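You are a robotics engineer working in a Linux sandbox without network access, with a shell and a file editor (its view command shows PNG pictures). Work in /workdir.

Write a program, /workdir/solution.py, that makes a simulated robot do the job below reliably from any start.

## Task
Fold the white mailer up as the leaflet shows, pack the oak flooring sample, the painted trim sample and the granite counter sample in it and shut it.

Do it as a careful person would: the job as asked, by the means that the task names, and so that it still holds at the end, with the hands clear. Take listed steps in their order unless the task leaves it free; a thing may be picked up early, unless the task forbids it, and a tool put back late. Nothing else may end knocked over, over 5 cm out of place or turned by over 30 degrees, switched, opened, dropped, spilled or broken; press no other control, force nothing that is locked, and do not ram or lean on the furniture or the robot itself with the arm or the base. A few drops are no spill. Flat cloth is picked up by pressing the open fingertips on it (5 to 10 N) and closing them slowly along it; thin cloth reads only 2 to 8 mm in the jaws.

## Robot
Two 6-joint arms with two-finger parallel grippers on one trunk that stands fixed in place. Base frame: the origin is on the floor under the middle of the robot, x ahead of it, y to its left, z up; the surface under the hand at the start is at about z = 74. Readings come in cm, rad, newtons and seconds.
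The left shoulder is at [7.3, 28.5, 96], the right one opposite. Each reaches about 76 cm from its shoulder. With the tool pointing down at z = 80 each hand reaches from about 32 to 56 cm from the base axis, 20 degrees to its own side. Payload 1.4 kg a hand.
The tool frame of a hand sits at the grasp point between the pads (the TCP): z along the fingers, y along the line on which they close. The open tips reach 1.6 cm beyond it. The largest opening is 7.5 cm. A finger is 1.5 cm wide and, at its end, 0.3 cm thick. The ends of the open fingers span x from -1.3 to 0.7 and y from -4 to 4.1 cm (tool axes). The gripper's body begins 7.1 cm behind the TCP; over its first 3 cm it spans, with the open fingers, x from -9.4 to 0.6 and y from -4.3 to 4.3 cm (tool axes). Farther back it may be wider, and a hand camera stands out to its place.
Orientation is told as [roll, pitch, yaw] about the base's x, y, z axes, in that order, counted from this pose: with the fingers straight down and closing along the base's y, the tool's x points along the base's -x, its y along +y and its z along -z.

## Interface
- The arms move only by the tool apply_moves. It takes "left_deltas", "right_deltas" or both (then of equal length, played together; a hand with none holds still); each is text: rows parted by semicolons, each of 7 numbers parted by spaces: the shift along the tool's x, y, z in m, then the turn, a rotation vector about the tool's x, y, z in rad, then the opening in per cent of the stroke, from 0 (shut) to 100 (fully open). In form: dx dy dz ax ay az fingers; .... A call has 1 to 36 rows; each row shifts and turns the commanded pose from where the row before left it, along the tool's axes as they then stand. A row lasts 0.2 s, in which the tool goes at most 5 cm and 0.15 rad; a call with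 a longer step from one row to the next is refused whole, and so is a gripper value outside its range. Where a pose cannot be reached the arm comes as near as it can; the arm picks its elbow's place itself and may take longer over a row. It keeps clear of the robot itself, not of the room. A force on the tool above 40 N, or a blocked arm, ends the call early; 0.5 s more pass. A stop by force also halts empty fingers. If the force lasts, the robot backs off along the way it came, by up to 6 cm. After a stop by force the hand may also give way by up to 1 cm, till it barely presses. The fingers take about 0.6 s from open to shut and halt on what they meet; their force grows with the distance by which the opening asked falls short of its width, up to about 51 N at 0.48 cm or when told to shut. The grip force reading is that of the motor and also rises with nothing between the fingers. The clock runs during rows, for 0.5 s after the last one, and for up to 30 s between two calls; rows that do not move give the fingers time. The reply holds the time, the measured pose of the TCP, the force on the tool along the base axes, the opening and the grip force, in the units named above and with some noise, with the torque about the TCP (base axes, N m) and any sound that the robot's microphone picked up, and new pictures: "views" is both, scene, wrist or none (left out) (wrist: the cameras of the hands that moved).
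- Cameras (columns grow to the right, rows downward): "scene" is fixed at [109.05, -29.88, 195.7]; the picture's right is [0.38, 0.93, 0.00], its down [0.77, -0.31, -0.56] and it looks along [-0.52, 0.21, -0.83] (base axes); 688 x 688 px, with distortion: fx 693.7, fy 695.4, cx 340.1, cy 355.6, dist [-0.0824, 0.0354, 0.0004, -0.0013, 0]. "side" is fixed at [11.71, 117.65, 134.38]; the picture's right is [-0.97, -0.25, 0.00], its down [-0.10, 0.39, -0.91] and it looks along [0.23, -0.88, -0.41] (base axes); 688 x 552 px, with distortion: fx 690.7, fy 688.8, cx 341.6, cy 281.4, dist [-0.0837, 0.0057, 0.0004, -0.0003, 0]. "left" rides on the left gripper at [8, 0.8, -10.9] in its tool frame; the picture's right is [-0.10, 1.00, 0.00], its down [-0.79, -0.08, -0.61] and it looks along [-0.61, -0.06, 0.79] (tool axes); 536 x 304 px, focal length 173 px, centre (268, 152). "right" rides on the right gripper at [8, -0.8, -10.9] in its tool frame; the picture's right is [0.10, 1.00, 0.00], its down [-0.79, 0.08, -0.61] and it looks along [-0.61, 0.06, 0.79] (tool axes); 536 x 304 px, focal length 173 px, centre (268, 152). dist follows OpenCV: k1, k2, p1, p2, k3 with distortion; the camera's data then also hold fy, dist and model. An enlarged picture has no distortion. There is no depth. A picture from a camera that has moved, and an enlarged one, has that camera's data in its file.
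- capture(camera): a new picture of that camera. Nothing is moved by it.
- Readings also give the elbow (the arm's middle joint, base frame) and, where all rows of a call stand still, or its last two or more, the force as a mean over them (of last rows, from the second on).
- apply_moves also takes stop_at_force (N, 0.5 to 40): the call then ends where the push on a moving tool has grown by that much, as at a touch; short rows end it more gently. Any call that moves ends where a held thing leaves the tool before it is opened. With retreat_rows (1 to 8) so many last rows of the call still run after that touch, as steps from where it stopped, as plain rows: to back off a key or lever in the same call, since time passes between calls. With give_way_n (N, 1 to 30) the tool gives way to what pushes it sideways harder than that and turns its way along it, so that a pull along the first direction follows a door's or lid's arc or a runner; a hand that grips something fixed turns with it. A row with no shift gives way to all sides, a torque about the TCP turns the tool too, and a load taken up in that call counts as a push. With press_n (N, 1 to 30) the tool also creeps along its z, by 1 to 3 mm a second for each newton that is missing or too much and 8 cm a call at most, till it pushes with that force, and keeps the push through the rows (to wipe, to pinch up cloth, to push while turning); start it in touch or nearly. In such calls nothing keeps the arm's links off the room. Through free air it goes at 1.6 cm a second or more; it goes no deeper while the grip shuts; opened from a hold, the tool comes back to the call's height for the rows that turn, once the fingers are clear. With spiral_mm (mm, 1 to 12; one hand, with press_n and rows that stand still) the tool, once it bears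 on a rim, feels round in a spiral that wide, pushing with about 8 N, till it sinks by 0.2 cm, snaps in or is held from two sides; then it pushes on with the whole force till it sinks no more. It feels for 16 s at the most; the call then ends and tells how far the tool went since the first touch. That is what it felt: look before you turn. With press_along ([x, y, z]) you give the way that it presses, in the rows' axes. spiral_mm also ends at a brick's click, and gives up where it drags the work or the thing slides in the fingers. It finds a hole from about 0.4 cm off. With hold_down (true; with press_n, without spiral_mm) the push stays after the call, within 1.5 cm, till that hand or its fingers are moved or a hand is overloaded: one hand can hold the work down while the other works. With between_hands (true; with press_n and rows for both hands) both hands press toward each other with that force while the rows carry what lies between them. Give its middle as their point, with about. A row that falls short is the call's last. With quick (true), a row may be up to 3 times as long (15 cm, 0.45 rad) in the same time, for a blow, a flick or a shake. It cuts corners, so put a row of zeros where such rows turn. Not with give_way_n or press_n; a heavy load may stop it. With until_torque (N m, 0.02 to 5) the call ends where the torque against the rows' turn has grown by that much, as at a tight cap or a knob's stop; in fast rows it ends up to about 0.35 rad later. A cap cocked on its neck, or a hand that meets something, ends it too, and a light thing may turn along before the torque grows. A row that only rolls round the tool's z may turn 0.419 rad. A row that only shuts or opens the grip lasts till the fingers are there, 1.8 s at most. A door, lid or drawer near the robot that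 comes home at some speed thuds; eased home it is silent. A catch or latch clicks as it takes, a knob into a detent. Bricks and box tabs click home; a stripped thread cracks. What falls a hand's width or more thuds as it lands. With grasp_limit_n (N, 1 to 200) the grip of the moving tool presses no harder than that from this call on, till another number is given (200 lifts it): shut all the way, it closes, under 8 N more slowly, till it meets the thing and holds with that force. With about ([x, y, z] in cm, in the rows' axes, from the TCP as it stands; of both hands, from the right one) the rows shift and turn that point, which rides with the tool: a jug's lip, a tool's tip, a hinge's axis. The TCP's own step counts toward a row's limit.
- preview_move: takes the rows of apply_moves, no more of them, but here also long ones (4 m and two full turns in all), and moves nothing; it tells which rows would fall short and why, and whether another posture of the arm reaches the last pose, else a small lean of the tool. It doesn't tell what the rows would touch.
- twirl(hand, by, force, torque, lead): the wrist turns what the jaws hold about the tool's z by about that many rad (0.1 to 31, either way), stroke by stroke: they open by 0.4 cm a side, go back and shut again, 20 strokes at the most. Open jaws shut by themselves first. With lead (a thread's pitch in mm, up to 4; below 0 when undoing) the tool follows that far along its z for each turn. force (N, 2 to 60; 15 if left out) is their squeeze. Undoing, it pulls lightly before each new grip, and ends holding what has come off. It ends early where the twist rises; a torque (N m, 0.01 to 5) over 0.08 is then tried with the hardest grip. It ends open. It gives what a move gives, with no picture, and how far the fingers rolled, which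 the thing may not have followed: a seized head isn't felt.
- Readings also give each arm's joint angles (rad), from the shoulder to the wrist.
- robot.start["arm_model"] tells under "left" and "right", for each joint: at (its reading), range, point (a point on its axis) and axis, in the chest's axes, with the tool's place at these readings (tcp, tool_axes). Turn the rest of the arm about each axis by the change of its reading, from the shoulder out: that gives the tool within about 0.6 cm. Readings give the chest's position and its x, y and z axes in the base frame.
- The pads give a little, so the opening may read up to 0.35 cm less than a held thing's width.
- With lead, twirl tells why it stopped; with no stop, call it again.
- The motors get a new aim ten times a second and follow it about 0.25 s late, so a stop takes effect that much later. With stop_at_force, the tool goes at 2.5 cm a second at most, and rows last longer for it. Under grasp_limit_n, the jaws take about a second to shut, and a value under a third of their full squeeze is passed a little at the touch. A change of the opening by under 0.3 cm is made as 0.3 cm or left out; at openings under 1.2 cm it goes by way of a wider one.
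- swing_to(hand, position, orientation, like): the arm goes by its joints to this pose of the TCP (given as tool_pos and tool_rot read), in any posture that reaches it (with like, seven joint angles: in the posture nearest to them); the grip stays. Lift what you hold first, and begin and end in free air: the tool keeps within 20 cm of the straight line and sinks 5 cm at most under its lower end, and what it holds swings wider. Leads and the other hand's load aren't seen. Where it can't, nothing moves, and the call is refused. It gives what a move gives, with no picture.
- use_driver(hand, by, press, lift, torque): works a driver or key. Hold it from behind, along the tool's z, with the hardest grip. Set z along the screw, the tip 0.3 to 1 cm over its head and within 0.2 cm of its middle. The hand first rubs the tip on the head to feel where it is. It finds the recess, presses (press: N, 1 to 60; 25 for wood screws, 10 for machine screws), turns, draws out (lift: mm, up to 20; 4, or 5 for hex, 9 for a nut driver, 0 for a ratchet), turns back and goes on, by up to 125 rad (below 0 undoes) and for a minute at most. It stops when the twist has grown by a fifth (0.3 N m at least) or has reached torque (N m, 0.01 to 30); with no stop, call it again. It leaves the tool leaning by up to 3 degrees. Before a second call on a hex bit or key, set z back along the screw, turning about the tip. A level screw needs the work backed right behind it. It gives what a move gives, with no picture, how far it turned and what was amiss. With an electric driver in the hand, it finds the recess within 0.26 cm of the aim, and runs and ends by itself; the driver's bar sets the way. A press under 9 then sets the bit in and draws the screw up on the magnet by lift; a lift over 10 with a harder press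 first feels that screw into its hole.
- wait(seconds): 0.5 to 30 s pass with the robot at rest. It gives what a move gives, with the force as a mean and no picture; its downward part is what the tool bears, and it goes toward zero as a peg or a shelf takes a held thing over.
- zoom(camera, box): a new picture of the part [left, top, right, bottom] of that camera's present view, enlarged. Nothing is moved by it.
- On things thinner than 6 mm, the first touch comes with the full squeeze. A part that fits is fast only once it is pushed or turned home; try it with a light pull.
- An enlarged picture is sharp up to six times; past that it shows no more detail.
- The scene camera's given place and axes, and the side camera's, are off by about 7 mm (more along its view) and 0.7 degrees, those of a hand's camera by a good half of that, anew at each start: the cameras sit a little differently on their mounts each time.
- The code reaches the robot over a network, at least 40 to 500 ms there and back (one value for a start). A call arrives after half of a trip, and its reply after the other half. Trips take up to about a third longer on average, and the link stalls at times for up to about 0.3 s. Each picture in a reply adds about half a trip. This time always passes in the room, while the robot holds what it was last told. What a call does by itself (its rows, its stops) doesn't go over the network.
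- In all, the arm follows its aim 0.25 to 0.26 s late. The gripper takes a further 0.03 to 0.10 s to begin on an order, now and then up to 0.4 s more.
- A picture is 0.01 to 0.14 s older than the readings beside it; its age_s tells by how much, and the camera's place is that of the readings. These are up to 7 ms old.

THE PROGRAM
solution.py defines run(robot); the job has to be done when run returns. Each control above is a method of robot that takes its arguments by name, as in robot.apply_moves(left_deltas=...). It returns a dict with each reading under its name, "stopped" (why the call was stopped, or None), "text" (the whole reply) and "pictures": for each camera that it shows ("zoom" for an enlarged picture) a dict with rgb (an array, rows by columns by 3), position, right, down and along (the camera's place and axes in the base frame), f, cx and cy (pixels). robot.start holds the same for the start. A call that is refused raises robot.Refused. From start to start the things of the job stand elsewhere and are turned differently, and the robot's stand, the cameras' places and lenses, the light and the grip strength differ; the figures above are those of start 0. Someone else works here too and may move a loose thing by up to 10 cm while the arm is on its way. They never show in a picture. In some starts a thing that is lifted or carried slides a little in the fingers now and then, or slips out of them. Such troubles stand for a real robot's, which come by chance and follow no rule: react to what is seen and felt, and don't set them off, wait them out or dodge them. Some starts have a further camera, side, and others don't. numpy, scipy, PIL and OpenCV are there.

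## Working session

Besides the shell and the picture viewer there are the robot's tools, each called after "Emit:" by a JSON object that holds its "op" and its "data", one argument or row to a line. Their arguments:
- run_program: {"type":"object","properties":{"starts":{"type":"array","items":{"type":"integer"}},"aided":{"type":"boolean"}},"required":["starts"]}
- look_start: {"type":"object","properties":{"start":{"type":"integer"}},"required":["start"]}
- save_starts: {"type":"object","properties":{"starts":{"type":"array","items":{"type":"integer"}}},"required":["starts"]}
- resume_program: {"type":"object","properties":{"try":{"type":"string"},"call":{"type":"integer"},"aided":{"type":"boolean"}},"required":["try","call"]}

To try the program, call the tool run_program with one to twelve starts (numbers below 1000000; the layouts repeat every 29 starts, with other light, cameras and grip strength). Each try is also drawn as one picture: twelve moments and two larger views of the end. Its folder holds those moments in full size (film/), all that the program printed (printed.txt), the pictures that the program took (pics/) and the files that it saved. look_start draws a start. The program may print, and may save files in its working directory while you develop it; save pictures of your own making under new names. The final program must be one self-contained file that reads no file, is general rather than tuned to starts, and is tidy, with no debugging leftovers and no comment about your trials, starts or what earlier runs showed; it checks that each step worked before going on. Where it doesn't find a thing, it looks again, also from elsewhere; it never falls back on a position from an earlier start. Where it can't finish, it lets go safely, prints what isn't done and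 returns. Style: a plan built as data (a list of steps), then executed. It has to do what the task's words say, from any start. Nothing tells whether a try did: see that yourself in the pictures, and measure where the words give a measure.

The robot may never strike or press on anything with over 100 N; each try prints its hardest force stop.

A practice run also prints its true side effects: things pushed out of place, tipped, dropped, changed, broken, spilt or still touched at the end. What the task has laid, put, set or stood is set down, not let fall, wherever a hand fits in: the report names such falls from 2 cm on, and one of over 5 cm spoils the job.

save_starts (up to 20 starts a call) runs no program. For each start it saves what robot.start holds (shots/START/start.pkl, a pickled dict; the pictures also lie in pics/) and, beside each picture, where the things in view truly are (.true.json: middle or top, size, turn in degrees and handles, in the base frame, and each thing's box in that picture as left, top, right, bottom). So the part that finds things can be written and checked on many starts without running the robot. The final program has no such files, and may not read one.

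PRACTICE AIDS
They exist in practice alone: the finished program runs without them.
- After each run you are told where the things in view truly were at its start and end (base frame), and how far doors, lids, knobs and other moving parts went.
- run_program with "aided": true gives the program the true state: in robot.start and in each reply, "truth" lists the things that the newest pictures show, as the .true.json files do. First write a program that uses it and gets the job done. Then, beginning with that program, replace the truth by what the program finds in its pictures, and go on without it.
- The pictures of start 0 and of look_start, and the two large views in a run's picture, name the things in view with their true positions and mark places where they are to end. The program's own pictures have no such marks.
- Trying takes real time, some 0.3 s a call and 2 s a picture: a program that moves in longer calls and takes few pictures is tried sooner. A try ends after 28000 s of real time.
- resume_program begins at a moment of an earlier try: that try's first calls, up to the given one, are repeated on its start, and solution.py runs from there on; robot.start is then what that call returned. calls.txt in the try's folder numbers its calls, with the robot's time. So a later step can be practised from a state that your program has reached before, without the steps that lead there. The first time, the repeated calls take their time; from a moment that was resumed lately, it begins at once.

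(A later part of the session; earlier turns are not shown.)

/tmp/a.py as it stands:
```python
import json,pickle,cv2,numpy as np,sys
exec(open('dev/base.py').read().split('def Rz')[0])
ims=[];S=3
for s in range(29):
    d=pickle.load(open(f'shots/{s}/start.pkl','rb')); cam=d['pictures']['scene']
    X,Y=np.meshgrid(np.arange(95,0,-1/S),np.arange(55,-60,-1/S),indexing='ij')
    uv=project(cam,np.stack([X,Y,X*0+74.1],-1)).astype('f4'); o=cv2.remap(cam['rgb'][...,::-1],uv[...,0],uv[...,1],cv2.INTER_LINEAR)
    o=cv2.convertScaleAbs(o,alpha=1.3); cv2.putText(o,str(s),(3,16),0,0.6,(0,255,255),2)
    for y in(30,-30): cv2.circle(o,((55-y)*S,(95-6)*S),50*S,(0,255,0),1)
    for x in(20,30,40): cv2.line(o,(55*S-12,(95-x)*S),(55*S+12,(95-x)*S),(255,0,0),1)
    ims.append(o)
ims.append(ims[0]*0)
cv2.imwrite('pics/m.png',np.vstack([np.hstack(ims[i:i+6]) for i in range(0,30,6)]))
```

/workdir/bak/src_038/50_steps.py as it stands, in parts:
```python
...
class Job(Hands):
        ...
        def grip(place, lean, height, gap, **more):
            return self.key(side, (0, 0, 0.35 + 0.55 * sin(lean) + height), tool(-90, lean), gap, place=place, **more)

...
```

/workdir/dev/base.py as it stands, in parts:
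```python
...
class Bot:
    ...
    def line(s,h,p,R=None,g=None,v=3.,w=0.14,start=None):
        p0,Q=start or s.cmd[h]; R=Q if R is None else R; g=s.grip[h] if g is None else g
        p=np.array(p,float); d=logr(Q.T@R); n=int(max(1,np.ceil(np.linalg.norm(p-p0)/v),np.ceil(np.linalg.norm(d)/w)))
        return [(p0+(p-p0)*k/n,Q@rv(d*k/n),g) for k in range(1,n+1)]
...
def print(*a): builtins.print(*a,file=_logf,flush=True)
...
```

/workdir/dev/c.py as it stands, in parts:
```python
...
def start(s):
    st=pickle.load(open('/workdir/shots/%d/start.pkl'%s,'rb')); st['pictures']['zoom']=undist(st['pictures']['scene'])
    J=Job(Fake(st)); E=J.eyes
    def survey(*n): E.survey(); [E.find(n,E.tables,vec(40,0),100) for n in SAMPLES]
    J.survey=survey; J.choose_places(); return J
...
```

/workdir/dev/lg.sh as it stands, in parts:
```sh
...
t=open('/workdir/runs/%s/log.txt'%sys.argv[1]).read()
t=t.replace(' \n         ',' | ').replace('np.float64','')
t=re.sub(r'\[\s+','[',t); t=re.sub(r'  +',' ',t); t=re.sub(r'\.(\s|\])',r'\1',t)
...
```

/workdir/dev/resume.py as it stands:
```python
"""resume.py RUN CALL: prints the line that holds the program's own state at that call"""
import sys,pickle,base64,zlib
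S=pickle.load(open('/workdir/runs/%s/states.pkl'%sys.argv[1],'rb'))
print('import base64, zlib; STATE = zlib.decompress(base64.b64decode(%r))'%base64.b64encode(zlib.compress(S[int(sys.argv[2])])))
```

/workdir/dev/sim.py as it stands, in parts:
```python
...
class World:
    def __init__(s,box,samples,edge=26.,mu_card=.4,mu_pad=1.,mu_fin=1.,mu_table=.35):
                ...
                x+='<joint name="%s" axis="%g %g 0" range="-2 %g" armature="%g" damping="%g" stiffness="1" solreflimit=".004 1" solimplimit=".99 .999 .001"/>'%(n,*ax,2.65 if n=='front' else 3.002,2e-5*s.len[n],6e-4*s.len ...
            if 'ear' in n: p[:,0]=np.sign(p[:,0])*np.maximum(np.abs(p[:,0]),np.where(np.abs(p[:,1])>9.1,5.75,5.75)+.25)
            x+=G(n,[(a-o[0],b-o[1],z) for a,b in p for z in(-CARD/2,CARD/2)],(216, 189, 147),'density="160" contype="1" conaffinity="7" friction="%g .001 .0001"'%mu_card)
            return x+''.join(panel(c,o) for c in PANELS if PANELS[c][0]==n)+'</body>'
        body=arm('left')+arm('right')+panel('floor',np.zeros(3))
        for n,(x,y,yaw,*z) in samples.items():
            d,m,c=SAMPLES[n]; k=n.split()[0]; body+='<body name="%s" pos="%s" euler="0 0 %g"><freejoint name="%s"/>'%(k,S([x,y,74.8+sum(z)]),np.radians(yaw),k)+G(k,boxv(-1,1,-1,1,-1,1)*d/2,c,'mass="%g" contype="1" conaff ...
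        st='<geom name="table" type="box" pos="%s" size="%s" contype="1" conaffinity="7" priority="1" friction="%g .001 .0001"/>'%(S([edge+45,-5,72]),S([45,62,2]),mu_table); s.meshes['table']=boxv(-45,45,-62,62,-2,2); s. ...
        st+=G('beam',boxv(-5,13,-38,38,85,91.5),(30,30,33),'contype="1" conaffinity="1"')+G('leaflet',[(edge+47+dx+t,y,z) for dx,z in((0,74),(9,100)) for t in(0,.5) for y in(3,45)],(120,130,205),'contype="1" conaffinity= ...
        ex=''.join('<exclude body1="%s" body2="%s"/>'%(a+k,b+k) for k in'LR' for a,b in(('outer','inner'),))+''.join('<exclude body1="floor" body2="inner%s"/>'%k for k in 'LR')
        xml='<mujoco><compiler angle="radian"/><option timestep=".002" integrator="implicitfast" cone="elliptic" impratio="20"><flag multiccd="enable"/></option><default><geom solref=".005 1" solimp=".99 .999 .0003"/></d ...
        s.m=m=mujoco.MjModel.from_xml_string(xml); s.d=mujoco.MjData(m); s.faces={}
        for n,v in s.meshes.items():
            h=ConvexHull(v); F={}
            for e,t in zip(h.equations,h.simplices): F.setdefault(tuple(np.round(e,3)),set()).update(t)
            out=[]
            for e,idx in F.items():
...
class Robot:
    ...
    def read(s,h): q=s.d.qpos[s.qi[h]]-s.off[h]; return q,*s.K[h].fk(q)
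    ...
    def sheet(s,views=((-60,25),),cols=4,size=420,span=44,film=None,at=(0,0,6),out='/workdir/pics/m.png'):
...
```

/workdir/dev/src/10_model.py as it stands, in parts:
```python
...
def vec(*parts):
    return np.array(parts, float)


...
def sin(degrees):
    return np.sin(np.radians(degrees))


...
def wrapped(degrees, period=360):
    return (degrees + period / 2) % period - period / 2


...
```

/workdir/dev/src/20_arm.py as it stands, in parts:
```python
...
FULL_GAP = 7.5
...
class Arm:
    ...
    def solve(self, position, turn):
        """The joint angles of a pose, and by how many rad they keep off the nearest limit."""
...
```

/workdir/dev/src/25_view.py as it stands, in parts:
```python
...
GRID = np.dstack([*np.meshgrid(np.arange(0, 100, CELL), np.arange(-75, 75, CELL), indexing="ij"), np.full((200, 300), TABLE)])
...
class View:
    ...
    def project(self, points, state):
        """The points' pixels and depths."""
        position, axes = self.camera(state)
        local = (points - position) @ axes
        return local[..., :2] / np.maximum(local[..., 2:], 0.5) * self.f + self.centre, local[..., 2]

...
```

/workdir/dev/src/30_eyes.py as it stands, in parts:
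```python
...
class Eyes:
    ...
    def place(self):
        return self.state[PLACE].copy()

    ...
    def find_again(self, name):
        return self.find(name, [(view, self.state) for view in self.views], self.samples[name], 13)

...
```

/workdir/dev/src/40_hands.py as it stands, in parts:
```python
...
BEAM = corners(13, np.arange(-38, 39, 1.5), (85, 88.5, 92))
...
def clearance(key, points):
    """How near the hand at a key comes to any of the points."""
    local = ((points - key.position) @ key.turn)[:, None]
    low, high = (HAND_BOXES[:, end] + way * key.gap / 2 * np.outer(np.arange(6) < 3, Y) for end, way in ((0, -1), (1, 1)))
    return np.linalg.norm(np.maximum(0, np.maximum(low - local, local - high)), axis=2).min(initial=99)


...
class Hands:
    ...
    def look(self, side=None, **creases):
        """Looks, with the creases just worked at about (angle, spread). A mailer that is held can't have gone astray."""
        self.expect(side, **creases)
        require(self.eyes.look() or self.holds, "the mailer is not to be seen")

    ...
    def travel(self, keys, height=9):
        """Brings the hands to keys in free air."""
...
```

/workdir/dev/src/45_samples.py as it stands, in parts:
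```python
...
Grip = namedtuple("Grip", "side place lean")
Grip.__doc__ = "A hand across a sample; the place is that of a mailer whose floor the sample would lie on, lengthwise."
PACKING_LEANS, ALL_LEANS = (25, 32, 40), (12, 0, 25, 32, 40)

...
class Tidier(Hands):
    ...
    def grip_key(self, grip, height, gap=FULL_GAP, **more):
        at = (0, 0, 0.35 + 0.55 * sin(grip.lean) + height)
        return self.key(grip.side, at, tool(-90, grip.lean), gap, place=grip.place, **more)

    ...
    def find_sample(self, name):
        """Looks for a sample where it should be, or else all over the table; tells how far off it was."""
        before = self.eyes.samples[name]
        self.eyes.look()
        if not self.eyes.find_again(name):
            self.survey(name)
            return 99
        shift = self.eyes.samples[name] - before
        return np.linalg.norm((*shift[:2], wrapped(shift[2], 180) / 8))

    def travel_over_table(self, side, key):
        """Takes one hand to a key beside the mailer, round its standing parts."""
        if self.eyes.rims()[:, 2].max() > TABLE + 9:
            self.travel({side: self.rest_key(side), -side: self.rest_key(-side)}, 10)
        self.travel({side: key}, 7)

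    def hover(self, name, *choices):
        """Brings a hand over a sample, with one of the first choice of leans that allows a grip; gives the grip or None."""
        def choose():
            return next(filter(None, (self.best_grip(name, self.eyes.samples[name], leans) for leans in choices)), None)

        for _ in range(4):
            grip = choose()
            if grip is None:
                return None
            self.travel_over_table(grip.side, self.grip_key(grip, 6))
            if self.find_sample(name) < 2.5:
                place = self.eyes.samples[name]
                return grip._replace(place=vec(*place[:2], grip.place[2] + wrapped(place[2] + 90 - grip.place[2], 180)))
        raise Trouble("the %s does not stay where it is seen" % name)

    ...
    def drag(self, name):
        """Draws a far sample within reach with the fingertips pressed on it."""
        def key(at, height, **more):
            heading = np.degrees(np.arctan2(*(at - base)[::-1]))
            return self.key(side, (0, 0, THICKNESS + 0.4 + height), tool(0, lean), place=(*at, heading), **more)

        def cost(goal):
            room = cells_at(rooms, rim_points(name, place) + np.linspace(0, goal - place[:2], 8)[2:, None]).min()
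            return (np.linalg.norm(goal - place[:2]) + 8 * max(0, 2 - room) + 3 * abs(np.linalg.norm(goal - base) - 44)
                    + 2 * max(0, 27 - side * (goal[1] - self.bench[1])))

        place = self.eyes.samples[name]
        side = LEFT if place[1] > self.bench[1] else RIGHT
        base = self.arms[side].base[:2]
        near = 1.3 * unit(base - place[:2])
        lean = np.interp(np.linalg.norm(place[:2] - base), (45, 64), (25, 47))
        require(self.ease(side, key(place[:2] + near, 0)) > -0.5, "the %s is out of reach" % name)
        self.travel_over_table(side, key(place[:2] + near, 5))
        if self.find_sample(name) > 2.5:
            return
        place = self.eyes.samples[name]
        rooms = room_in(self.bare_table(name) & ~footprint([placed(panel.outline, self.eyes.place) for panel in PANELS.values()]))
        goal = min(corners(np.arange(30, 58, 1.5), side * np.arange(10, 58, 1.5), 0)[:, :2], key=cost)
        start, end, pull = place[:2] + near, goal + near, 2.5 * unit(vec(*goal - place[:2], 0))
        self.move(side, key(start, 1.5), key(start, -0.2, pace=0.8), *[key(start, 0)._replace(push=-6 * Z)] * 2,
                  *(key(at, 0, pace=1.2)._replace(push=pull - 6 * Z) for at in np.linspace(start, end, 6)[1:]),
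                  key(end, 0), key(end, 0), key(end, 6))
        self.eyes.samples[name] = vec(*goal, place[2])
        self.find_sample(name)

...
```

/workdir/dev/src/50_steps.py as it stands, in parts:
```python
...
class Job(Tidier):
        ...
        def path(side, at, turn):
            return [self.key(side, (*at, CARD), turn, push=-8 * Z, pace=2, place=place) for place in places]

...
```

View /workdir/pics/m.png

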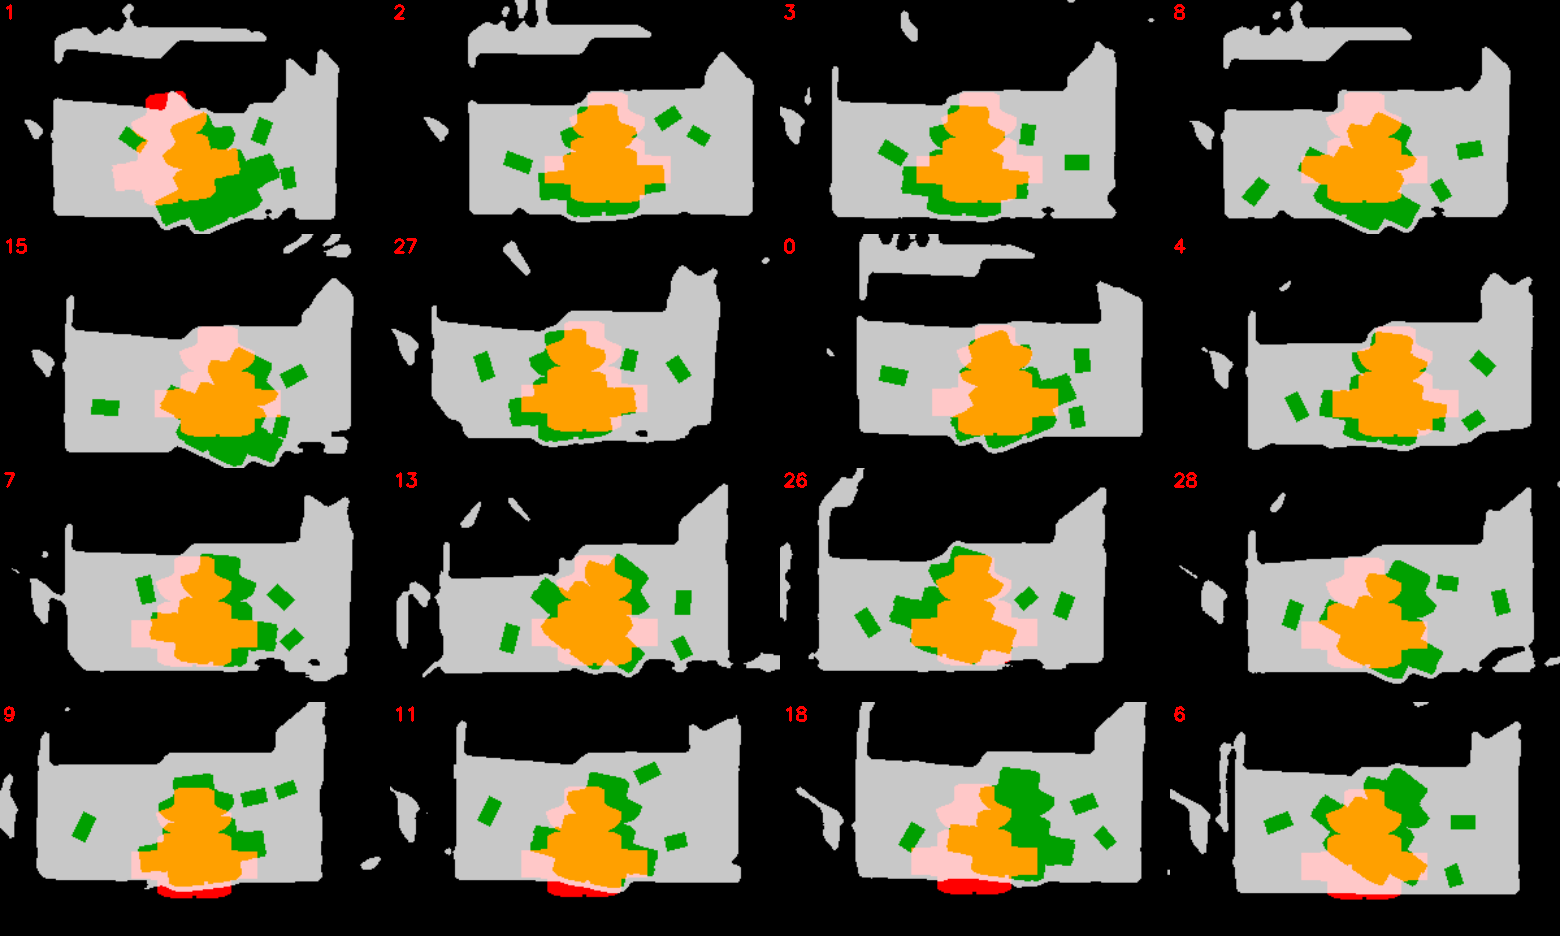

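```bash
cd /workdir/dev; ls ../shots/1/pics; python3 - <<'E'
import cv2,numpy as np,glob
from c import *
J=start(1); E=J.eyes; ims=[]
for v,st in E.tables:
    px,d=v.project(GRID,st); px=cv2.resize(np.float32(px),None,fx=2.4,fy=2.4); im=cv2.remap(v.rgb,px,None,1)[::-1,::-1,::-1].copy()
    for x in range(20,90,10): cv2.line(im,(0,int((100-x)*4.8)),(20,int((100-x)*4.8)),(0,255,255)); cv2.putText(im,str(x),(22,int((100-x)*4.8)+4),0,.4,(0,255,255))
    ims.append(im)
a=cv2.imread(glob.glob('../shots/1/pics/*scene.png')[0]); ims.append(cv2.resize(a[150:609],(720,480)))
sheet(ims,2)
E
```

```text
000_left.json
000_left.png
000_left.true.json
000_right.json
000_right.png
000_right.true.json
000_scene.json
000_scene.png
000_scene.true.json
000_side.json
000_side.png
000_side.true.json
```

View /workdir/pics/m.png

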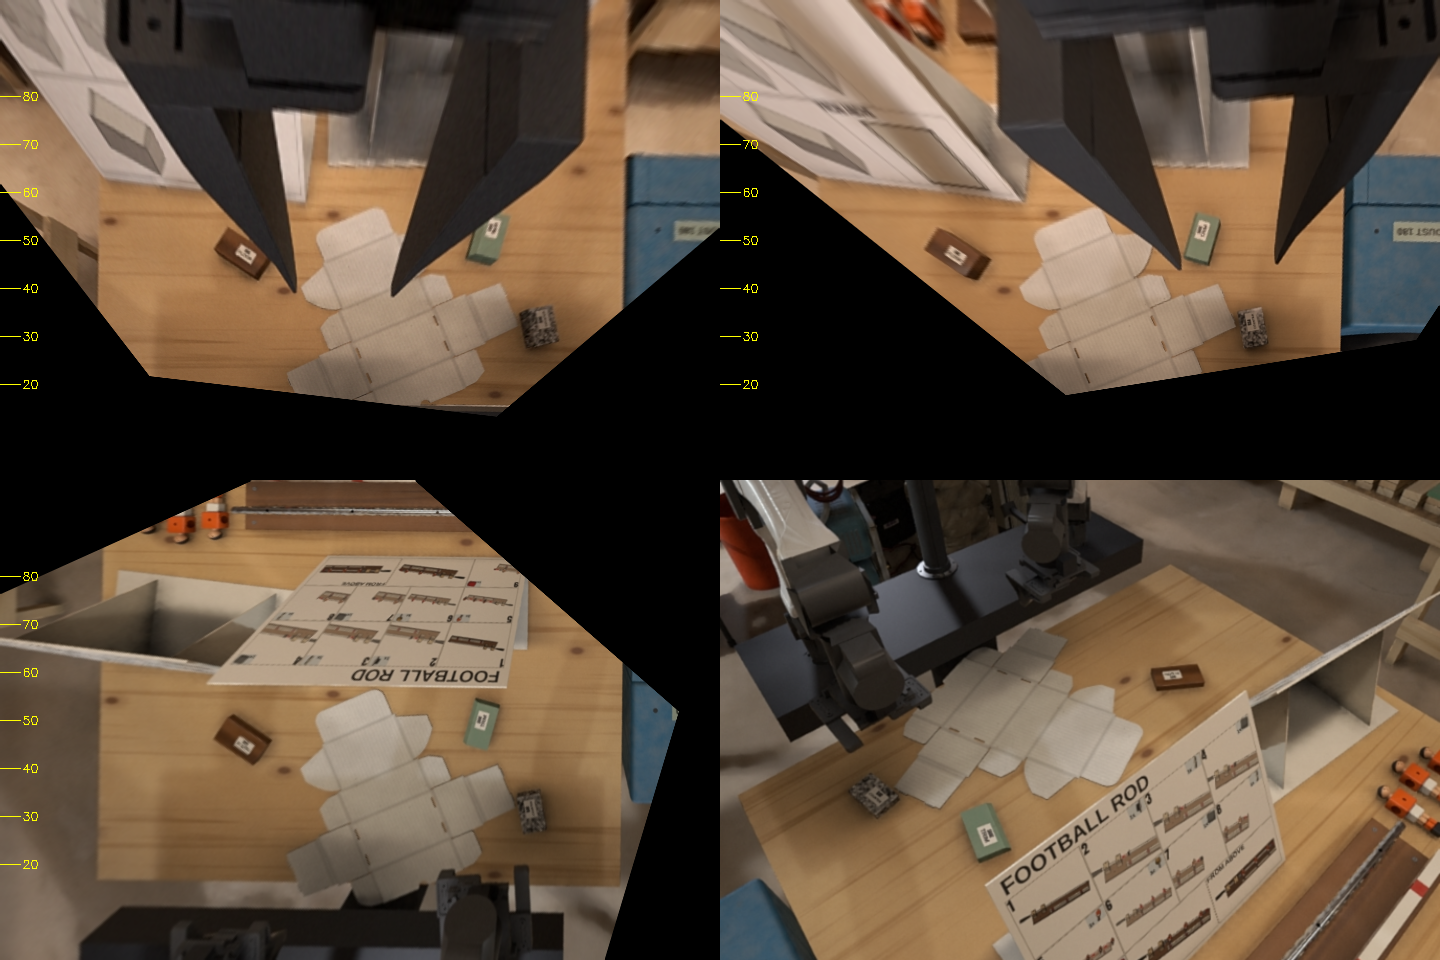

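```bash
cd /workdir/dev; python3 - <<'E'
def sub(f,a,b):
    t=open(f).read(); assert t.count(a)==1,(f,a); open(f,'w').write(t.replace(a,b))
f='src/45_samples.py'
sub(f,'(12, 0, 25, 32, 40)','(12, 0, 25, 32, 40, -8, -16)')
sub(f,'0.55 * sin(grip.lean) + height','0.55 * abs(sin(grip.lean)) + height')
sub(f,'''        """Looks for a sample where it should be, or else all over the table; tells how far off it was."""
        before = self.eyes.samples[name]
        self.eyes.look()
        if not self.eyes.find_again(name):
            self.survey(name)
            return 99
        shift = self.eyes.samples[name] - before
        return np.linalg.norm((*shift[:2], wrapped(shift[2], 180) / 8))
''','''        """Looks for a sample where it should be, or else all over the table; tells whether the first look found it."""
        self.eyes.look()
        found = self.eyes.find_again(name)
        if not found:
            self.survey(name)
        return found
''')
sub(f,'''        self.travel({side: key}, 7)
''','''        self.travel({side: key}, 7)

    def approach(self, name, side, key):
        """Brings a hand to a key over a sample; tells whether that still lies where it was seen."""
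        before = self.eyes.samples[name]
        self.travel_over_table(side, key)
        if not self.find_sample(name):
            self.travel_over_table(side, key)
        shift = self.eyes.samples[name] - before
        return np.linalg.norm((*shift[:2], wrapped(shift[2], 180) / 8)) < 2.5
''')
sub(f,'''            self.travel_over_table(grip.side, self.grip_key(grip, 6))
            if self.find_sample(name) < 2.5:
''','''            if self.approach(name, grip.side, self.grip_key(grip, 6)):
''')
sub(f,'''        self.travel_over_table(side, key(place[:2] + near, 5))
        if self.find_sample(name) > 2.5:
            return
''','''        if not self.approach(name, side, key(place[:2] + near, 6, gap=FULL_GAP)):
            return
''')
sub(f,'key(end, 0), key(end, 0), key(end, 6))','key(end, 0), key(end, 0), key(end, 3), key(end, 6, gap=FULL_GAP))')
sub('sim.py','for y in(3,45)]','for y in(14,45)]')
E
cat > /tmp/x.py <<'E'
import sys; sys.path.insert(0,'/workdir/dev')
from c import *
for s in (8,15):
    J=start(s); n='granite counter sample'; p=J.eyes.samples[n]
    for lean in (0,-8,-16,-24):
      for turn in (90,-90):
        g=Grip(-1,vec(*p[:2],wrapped(p[2]+turn+90)-90),lean); K=[J.grip_key(g,h) for h in (0,3,6)]
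        print(s,g.place,lean,[round(J.arms[-1].solve(k.position,k.turn)[1],2) for k in K],[round(clearance(k,BEAM),1) for k in K])
E
python3 /tmp/x.py | sed 's/np.float64//g'
```

```text
8 [  26.5  -29.5 -237.5] 0 [(-0.4), (-0.4), (-0.4)] [(3.5), (2.5), (2.5)]
8 [ 26.5 -29.5 -57.5] 0 [(0.58), (0.61), (0.66)] [(4.3), (4.3), (4.3)]
8 [  26.5  -29.5 -237.5] -8 [(-0.3), (-0.3), (-0.3)] [(2.9), (2.3), (1.9)]
8 [ 26.5 -29.5 -57.5] -8 [(0.72), (0.74), (0.78)] [(5.8), (5.9), (6.1)]
8 [  26.5  -29.5 -237.5] -16 [(-0.19), (-0.19), (-0.19)] [(0.7), (1.2), (1.1)]
8 [ 26.5 -29.5 -57.5] -16 [(0.86), (0.78), (0.66)] [(7.5), (7.5), (8.0)]
8 [  26.5  -29.5 -237.5] -24 [(-0.07), (-0.07), (-0.07)] [(0.0), (0.0), (0.5)]
8 [ 26.5 -29.5 -57.5] -24 [(0.74), (0.64), (0.54)] [(9.3), (9.2), (9.9)]
15 [  25.7  -33.4 -103.1] 0 [(0.58), (0.62), (0.66)] [(2.8), (2.8), (2.8)]
15 [ 25.7 -33.4  76.9] 0 [(-1.01), (-1.01), (-1.01)] [(2.9), (2.3), (2.3)]
15 [  25.7  -33.4 -103.1] -8 [(0.73), (0.76), (0.77)] [(4.5), (4.6), (4.9)]
15 [ 25.7 -33.4  76.9] -8 [(-1.0), (-1.0), (-1.0)] [(1.8), (1.4), (1.4)]
15 [  25.7  -33.4 -103.1] -16 [(0.86), (0.75), (0.64)] [(6.4), (6.4), (7.0)]
15 [ 25.7 -33.4  76.9] -16 [(-0.98), (-0.98), (-0.98)] [(0.0), (0.0), (0.7)]
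15 [  25.7  -33.4 -103.1] -24 [(0.7), (0.6), (0.5)] [(8.5), (8.5), (9.2)]
15 [ 25.7 -33.4  76.9] -24 [(-0.96), (-0.96), (-0.96)] [(0.0), (0.0), (0.0)]
```

```bash
cd /workdir; ls; ls dev dev/src; wc -l dev/src/*
```

```text
__pycache__
bak
dev
geo0.py
pics
rect0.py
runs
shots
solution.py
start0
dev:
A.txt
B.txt
C.txt
a.py
b.py
base.py
blank.py
build.sh
c.py
calib.py
calls.py
coll.py
coll2.py
coll3.py
coll4.py
coll5.py
coll6.py
edges.py
exp
fithand.py
fitk.py
hp.py
hs.py
kin.py
l14.py
lay.py
lg.sh
mont.py
oh.py
pre.py
r1.py
rectall.py
rectbase.py
resume.py
rho.py
sim.py
src
st
static.py
t.py
top.py
v.py
vlib.py
w.py

dev/src:
10_model.py
20_arm.py
25_view.py
30_eyes.py
40_hands.py
45_samples.py
50_steps.py
60_plan.py
  124 dev/src/10_model.py
  189 dev/src/20_arm.py
  223 dev/src/25_view.py
  264 dev/src/30_eyes.py
  204 dev/src/40_hands.py
  221 dev/src/45_samples.py
  439 dev/src/50_steps.py
   47 dev/src/60_plan.py
 1711 total
```

```bash
cd /workdir/dev; cat build.sh; cat exp/head.py; cat pre.py
```

```text
#!/bin/bash
# usage: build.sh final | build.sh ['python lines appended to the dev build']
cd /workdir/dev
if [ "$1" = final ]; then cat src/*.py > ../solution.py; else (cat src/*.py exp/head.py; [ -n "$RES" ] && python3 resume.py ${RES/:/ }; echo "$1") > ../solution.py; fi
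python3 -m py_compile ../solution.py && wc -l ../solution.py


# ================================================================ development only
import pickle, traceback, time, os
np.set_printoptions(suppress=True, precision=1, linewidth=250)
def log(*a):
    open('log.txt', 'a').write(' '.join(str(x) for x in a) + '\n')
def short(n): return ''.join(w[0] for w in n.split()) if ' ' in n else n
class Tap:
    """Records every call."""
    def __init__(s, robot): s.r = robot; s.start = robot.start; s.Refused = robot.Refused; s.n = 0; s.rec = []; s.T = {}; s.looks = []; s.t = 0; s.pics = 0; s.keep('start', {}, robot.start)
    def keep(s, name, kw, r):
        s.rec.append((name, kw, {k: v for k, v in r.items() if k != 'pictures'})); s.t = r.get('t', s.t)
        for t in r.get('truth') or []: s.T[t['name'].replace('white mailer ', '').replace('lid wing', 'wing').replace('tuck flap', 'tuck')] = (s.n, t)
    def dump(s): pickle.dump((s.rec, s.looks), open('rec.pkl', 'wb'))
    def __getattr__(s, name):
        f = getattr(s.r, name)
        def call(**kw):
            r = f(**kw); s.n += 1; s.keep(name, kw, r)
            extra = [l for l in r['text'].split('\n') if not l.startswith(('t:', 'left_', 'right_', 'chest', 'truth')) and 'pics/' not in l and 'joints allow' not in l and l.strip()]
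            if extra and name not in ('zoom', 'capture'): log('     call', s.n, '|'.join(extra)[:200])
            return r
        return call
import sys
def caller():
    f = sys._getframe(2); names = []
    while f:
        if isinstance(f.f_locals.get('self'), Hands) and f.f_code.co_name not in ('look', '<genexpr>'): names.append(f.f_code.co_name)
        f = f.f_back
    return '<'.join(names[:2])
_accept, _update, _find, _perform, _run, _back = Eyes.accept, Eyes.update, Eyes.find, perform, run, Job.back_off
shown = {}
def accept(self, fit): self.last = fit; return _accept(self, fit)
def update(self, *a):
    R = self.rig.robot; prior = self.state.copy(), self.covariance.copy(); t0 = time.process_time(); ok = _update(self, *a); f = self.last; out = []
    for c in CREASES:
        v = f.state[ENTRY[c]]; n, t = R.T.get(c, (-9, {})); t = t.get('now') if n > R.n - 4 else None
        if abs(v - shown.get(c, 0)) > 6 or t is not None and abs(v - t) > 7 and abs(t - shown.get(c + 't', 0)) > 5: shown[c] = v; shown[c + 't'] = t or 0; out.append('%s=%.0f%s' % (short(c), v, '' if t is None else '(%.0f)' % t))
    b = R.T.get('white mailer', (0, None))[1]; d = f.state[PLACE] - vec(*b['centre'][:2], wrapped(b['yaw'] + 90)) if b else 0
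    log('  L%d c%d t%.0f %s' % (len(R.looks), R.n, R.t, caller()), 'q%.2f%s' % (f.share, '' if ok else ' LOST'), f.state[PLACE], 'd', d, *out, *(['tilt %.0f' % b['tilt']] if b and (b.get('tilt') or 0) > 3 else []), *(['cpu %.1f' % (time.process_time() - t0)] if time.process_time() - t0 > 2.5 else []))
    R.looks.append(dict(call=R.n, tag=caller(), prior=prior, state=f.state.copy(), args=a, arms={s: (m.joints.copy(), m.gap) for s, m in self.rig.arms.items()}, views=[(cv2.imencode('.jpg', v.rgb, [1, 97, cv2.IMWRITE_JPEG_SAMPLING_FACTOR, cv2.IMWRITE_JPEG_SAMPLING_FACTOR_444])[1], v.f, v.centre, v.position, v.axes, v.part, v.errors) for v in self.views]))
    return ok
def find(self, name, *a):
    ok = _find(self, name, *a); t = self.rig.robot.T.get(name, (0, None))[1]; p = self.samples.get(name, np.zeros(3))
    log('     find', name[:5], p if ok else 'NONE', *(['d', vec(*(p[:2] - t['centre'][:2]), wrapped(p[2] - t['yaw'], 180))] if t else [])); return ok
def snapshot(job):
    E = job.eyes
    return dict(arms={s: {**m.__dict__, 'key': tuple(m.key)} for s, m in job.arms.items()}, eyes={k: v for k, v in E.__dict__.items() if k not in ('rig', 'views', 'tables', 'last', 'scene')},
                scene={**E.scene, 'rgb': E.scene['rgb'].shape}, job={k: v for k, v in job.__dict__.items() if k not in ('rig', 'arms', 'eyes', 'way_back')}, shown=dict(shown))
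states = {}
def perform(job, step, troubles):
    R = job.rig.robot
    def action(job, *a):
        log('==', step.what, *(['attempt', job.attempt] if job.attempt else []), 'call', R.n, 't%.0f' % R.t)
        if step in PLAN: states[R.n] = pickle.dumps({**snapshot(job), 'step': step.what}); pickle.dump(states, open('states.pkl', 'wb'))
        try: step.action(job, *a)
        except troubles as e:
            tb = traceback.extract_tb(e.__traceback__)
            log('  TROUBLE', e, '@', '>'.join(f.name for f in tb[1:] if f.name != 'require'), 'call', R.n, *['| %s tip %s gap %.2f F %s' % (NAME[s][0], job.tip(s), m.gap, m.force) for s, m in job.arms.items()]); raise
        finally: R.dump()
        if step.action is Job.choose_places: log('     work', job.work, 'bench', job.bench)
    if STOP and step.what.startswith(STOP): raise KeyboardInterrupt
    return _perform(job, step._replace(action=action, tries=min(step.tries, TRIES)), troubles)
Eyes.accept, Eyes.update, Eyes.find = accept, update, find
STATE, STOP, TRIES = None, None, 9
def run(robot):
    R = Tap(robot)
    try:
        if STATE is None: return _run(R)
        S = pickle.loads(STATE); job = Job.__new__(Job); job.rig = Rig(R); job.arms = job.rig.arms; job.eyes = E = Eyes.__new__(Eyes); job.way_back = []
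        job.__dict__.update(S['job']); E.__dict__.update(S['eyes'], rig=job.rig, views=[], tables=[], scene={**S['scene'], 'rgb': np.zeros(S['scene']['rgb'], np.uint8)}); shown.update(S['shown'])
        for s, a in S['arms'].items(): job.arms[s].__dict__.update({**a, 'key': Key(*a['key'])})
        for step in PLAN[[p.what for p in PLAN].index(S['step']):]:
            if perform(job, step, (Trouble, robot.Refused)): return log('GAVE UP')
    except KeyboardInterrupt: log('STOP')
    except Exception: log(traceback.format_exc())
    finally: R.dump(); log('END t%.0f calls %d' % (R.t, R.n))
"""pre-flight: runs the built solution.py on the stand-in with a layout. usage: [N=lines] [FILM=s] pre.py START"""
import sys,os,pickle,time; sys.path.insert(0,'/workdir/dev'); import sim, numpy as np, lay
s=int(sys.argv[1]); d='/tmp/pre%d'%s; os.makedirs(d,exist_ok=True); os.chdir(d); os.system('rm -f %s/*'%d)
p,S=lay.layout(s); r=sim.Robot(box=p,samples={n:q for n,(q,_) in S.items()},edge=lay.EDGE[s],crease=1.3,pics=True,err=1.,seed=s)
r.every=float(os.environ.get('FILM',0)); t=time.time()
g={'__name__':'sol'}; exec(open('/workdir/solution.py').read(),g); g['run'](r)
os.system('cut -c1-190 log.txt | tail -%s'%os.environ.get('N','12')); print(r.near,'%.0fs'%(time.time()-t)); print({k:round(v) for k,v in r.hits.items() if v>1 and not any(w in k[0] for w in('pad','blade'))})
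if r.film: r.sheet(cols=6,size=320,film=r.film[::1+len(r.film)//37])
```

```bash
cd /workdir/dev; ./build.sh "STOP='crease the left back'"; for s in 11 9 16 8 15 1 2; do echo "--- $s"; GAP=1 N=3 python3 pre.py $s 2>&1 | tail -6; grep -c TROUBLE /tmp/pre$s/log.txt; done
```

```text
1789 ../solution.py
--- 11
  TROUBLE the painted trim sample is still in the way @ make_room call 317 | l tip [-15.4  14.6  23.8] gap 7.50 F [-0.2  0.1 -0. ] | r tip [ 8.6 31.   7.8] gap 7.50 F [-1.1 -0.5 -3.1]
== let go call 317 t294
END t296 calls 318
Could not make room for the folding: the painted trim sample is still in the way. Not done: make room for the folding; lay out the blank; crease the left back ear; crease the left inner wall; crease the right back ear; crease the right inner wall; stand the front wall up; fold the right front ear in; fold the left front ear in; raise the back wall; roll the left side over and lock it; roll the right side over and lock it; stand the box free; pack the oak flooring sample; pack the painted trim sample; pack the granite counter sample; fold the tuck; fold the wings; shut the lid.
{} 89s
{}
4
--- 9
  L22 c92 t100 slide_blank<lay_out_blank q0.87 [37.8 -0.2  1.1] d [0.1 0.1 0. ]
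STOP
END t100 calls 92
{} 22s
{}
0
--- 16
  L3 c16 t17 slide_blank<lay_out_blank q0.87 [38.7  0.1 -3.2] d [-0. -0.  0.]
STOP
END t17 calls 16
{} 7s
{}
0
--- 8
  L9 c43 t46 slide_blank<lay_out_blank q0.88 [36.2 -0.2  0.8] d [0.1 0.1 0. ]
STOP
END t46 calls 43
{'beam': (5.3, 'rw2', 'beam', 25.8)} 14s
{}
0
--- 15
  L11 c51 t55 slide_blank<lay_out_blank q0.88 [36.9  0.1 -1.9] d [ 0.  -0.1  0. ]
STOP
END t55 calls 51
{'beam': (4.7, 'rw2', 'beam', 26.2)} 17s
{}
0
--- 1
  L11 c57 t65 slide_blank<lay_out_blank q0.87 [36.9  0.1  1.1] d [-0.   0.1  0. ]
STOP
END t65 calls 57
{'beam': (5.9, 'lw2', 'beam', 52.2)} 18s
{}
0
--- 2
  L11 c51 t54 slide_blank<lay_out_blank q0.88 [36.3  0.2  0.8] d [ 0.1 -0.   0. ]
STOP
END t54 calls 51
{} 15s
{}
0
```

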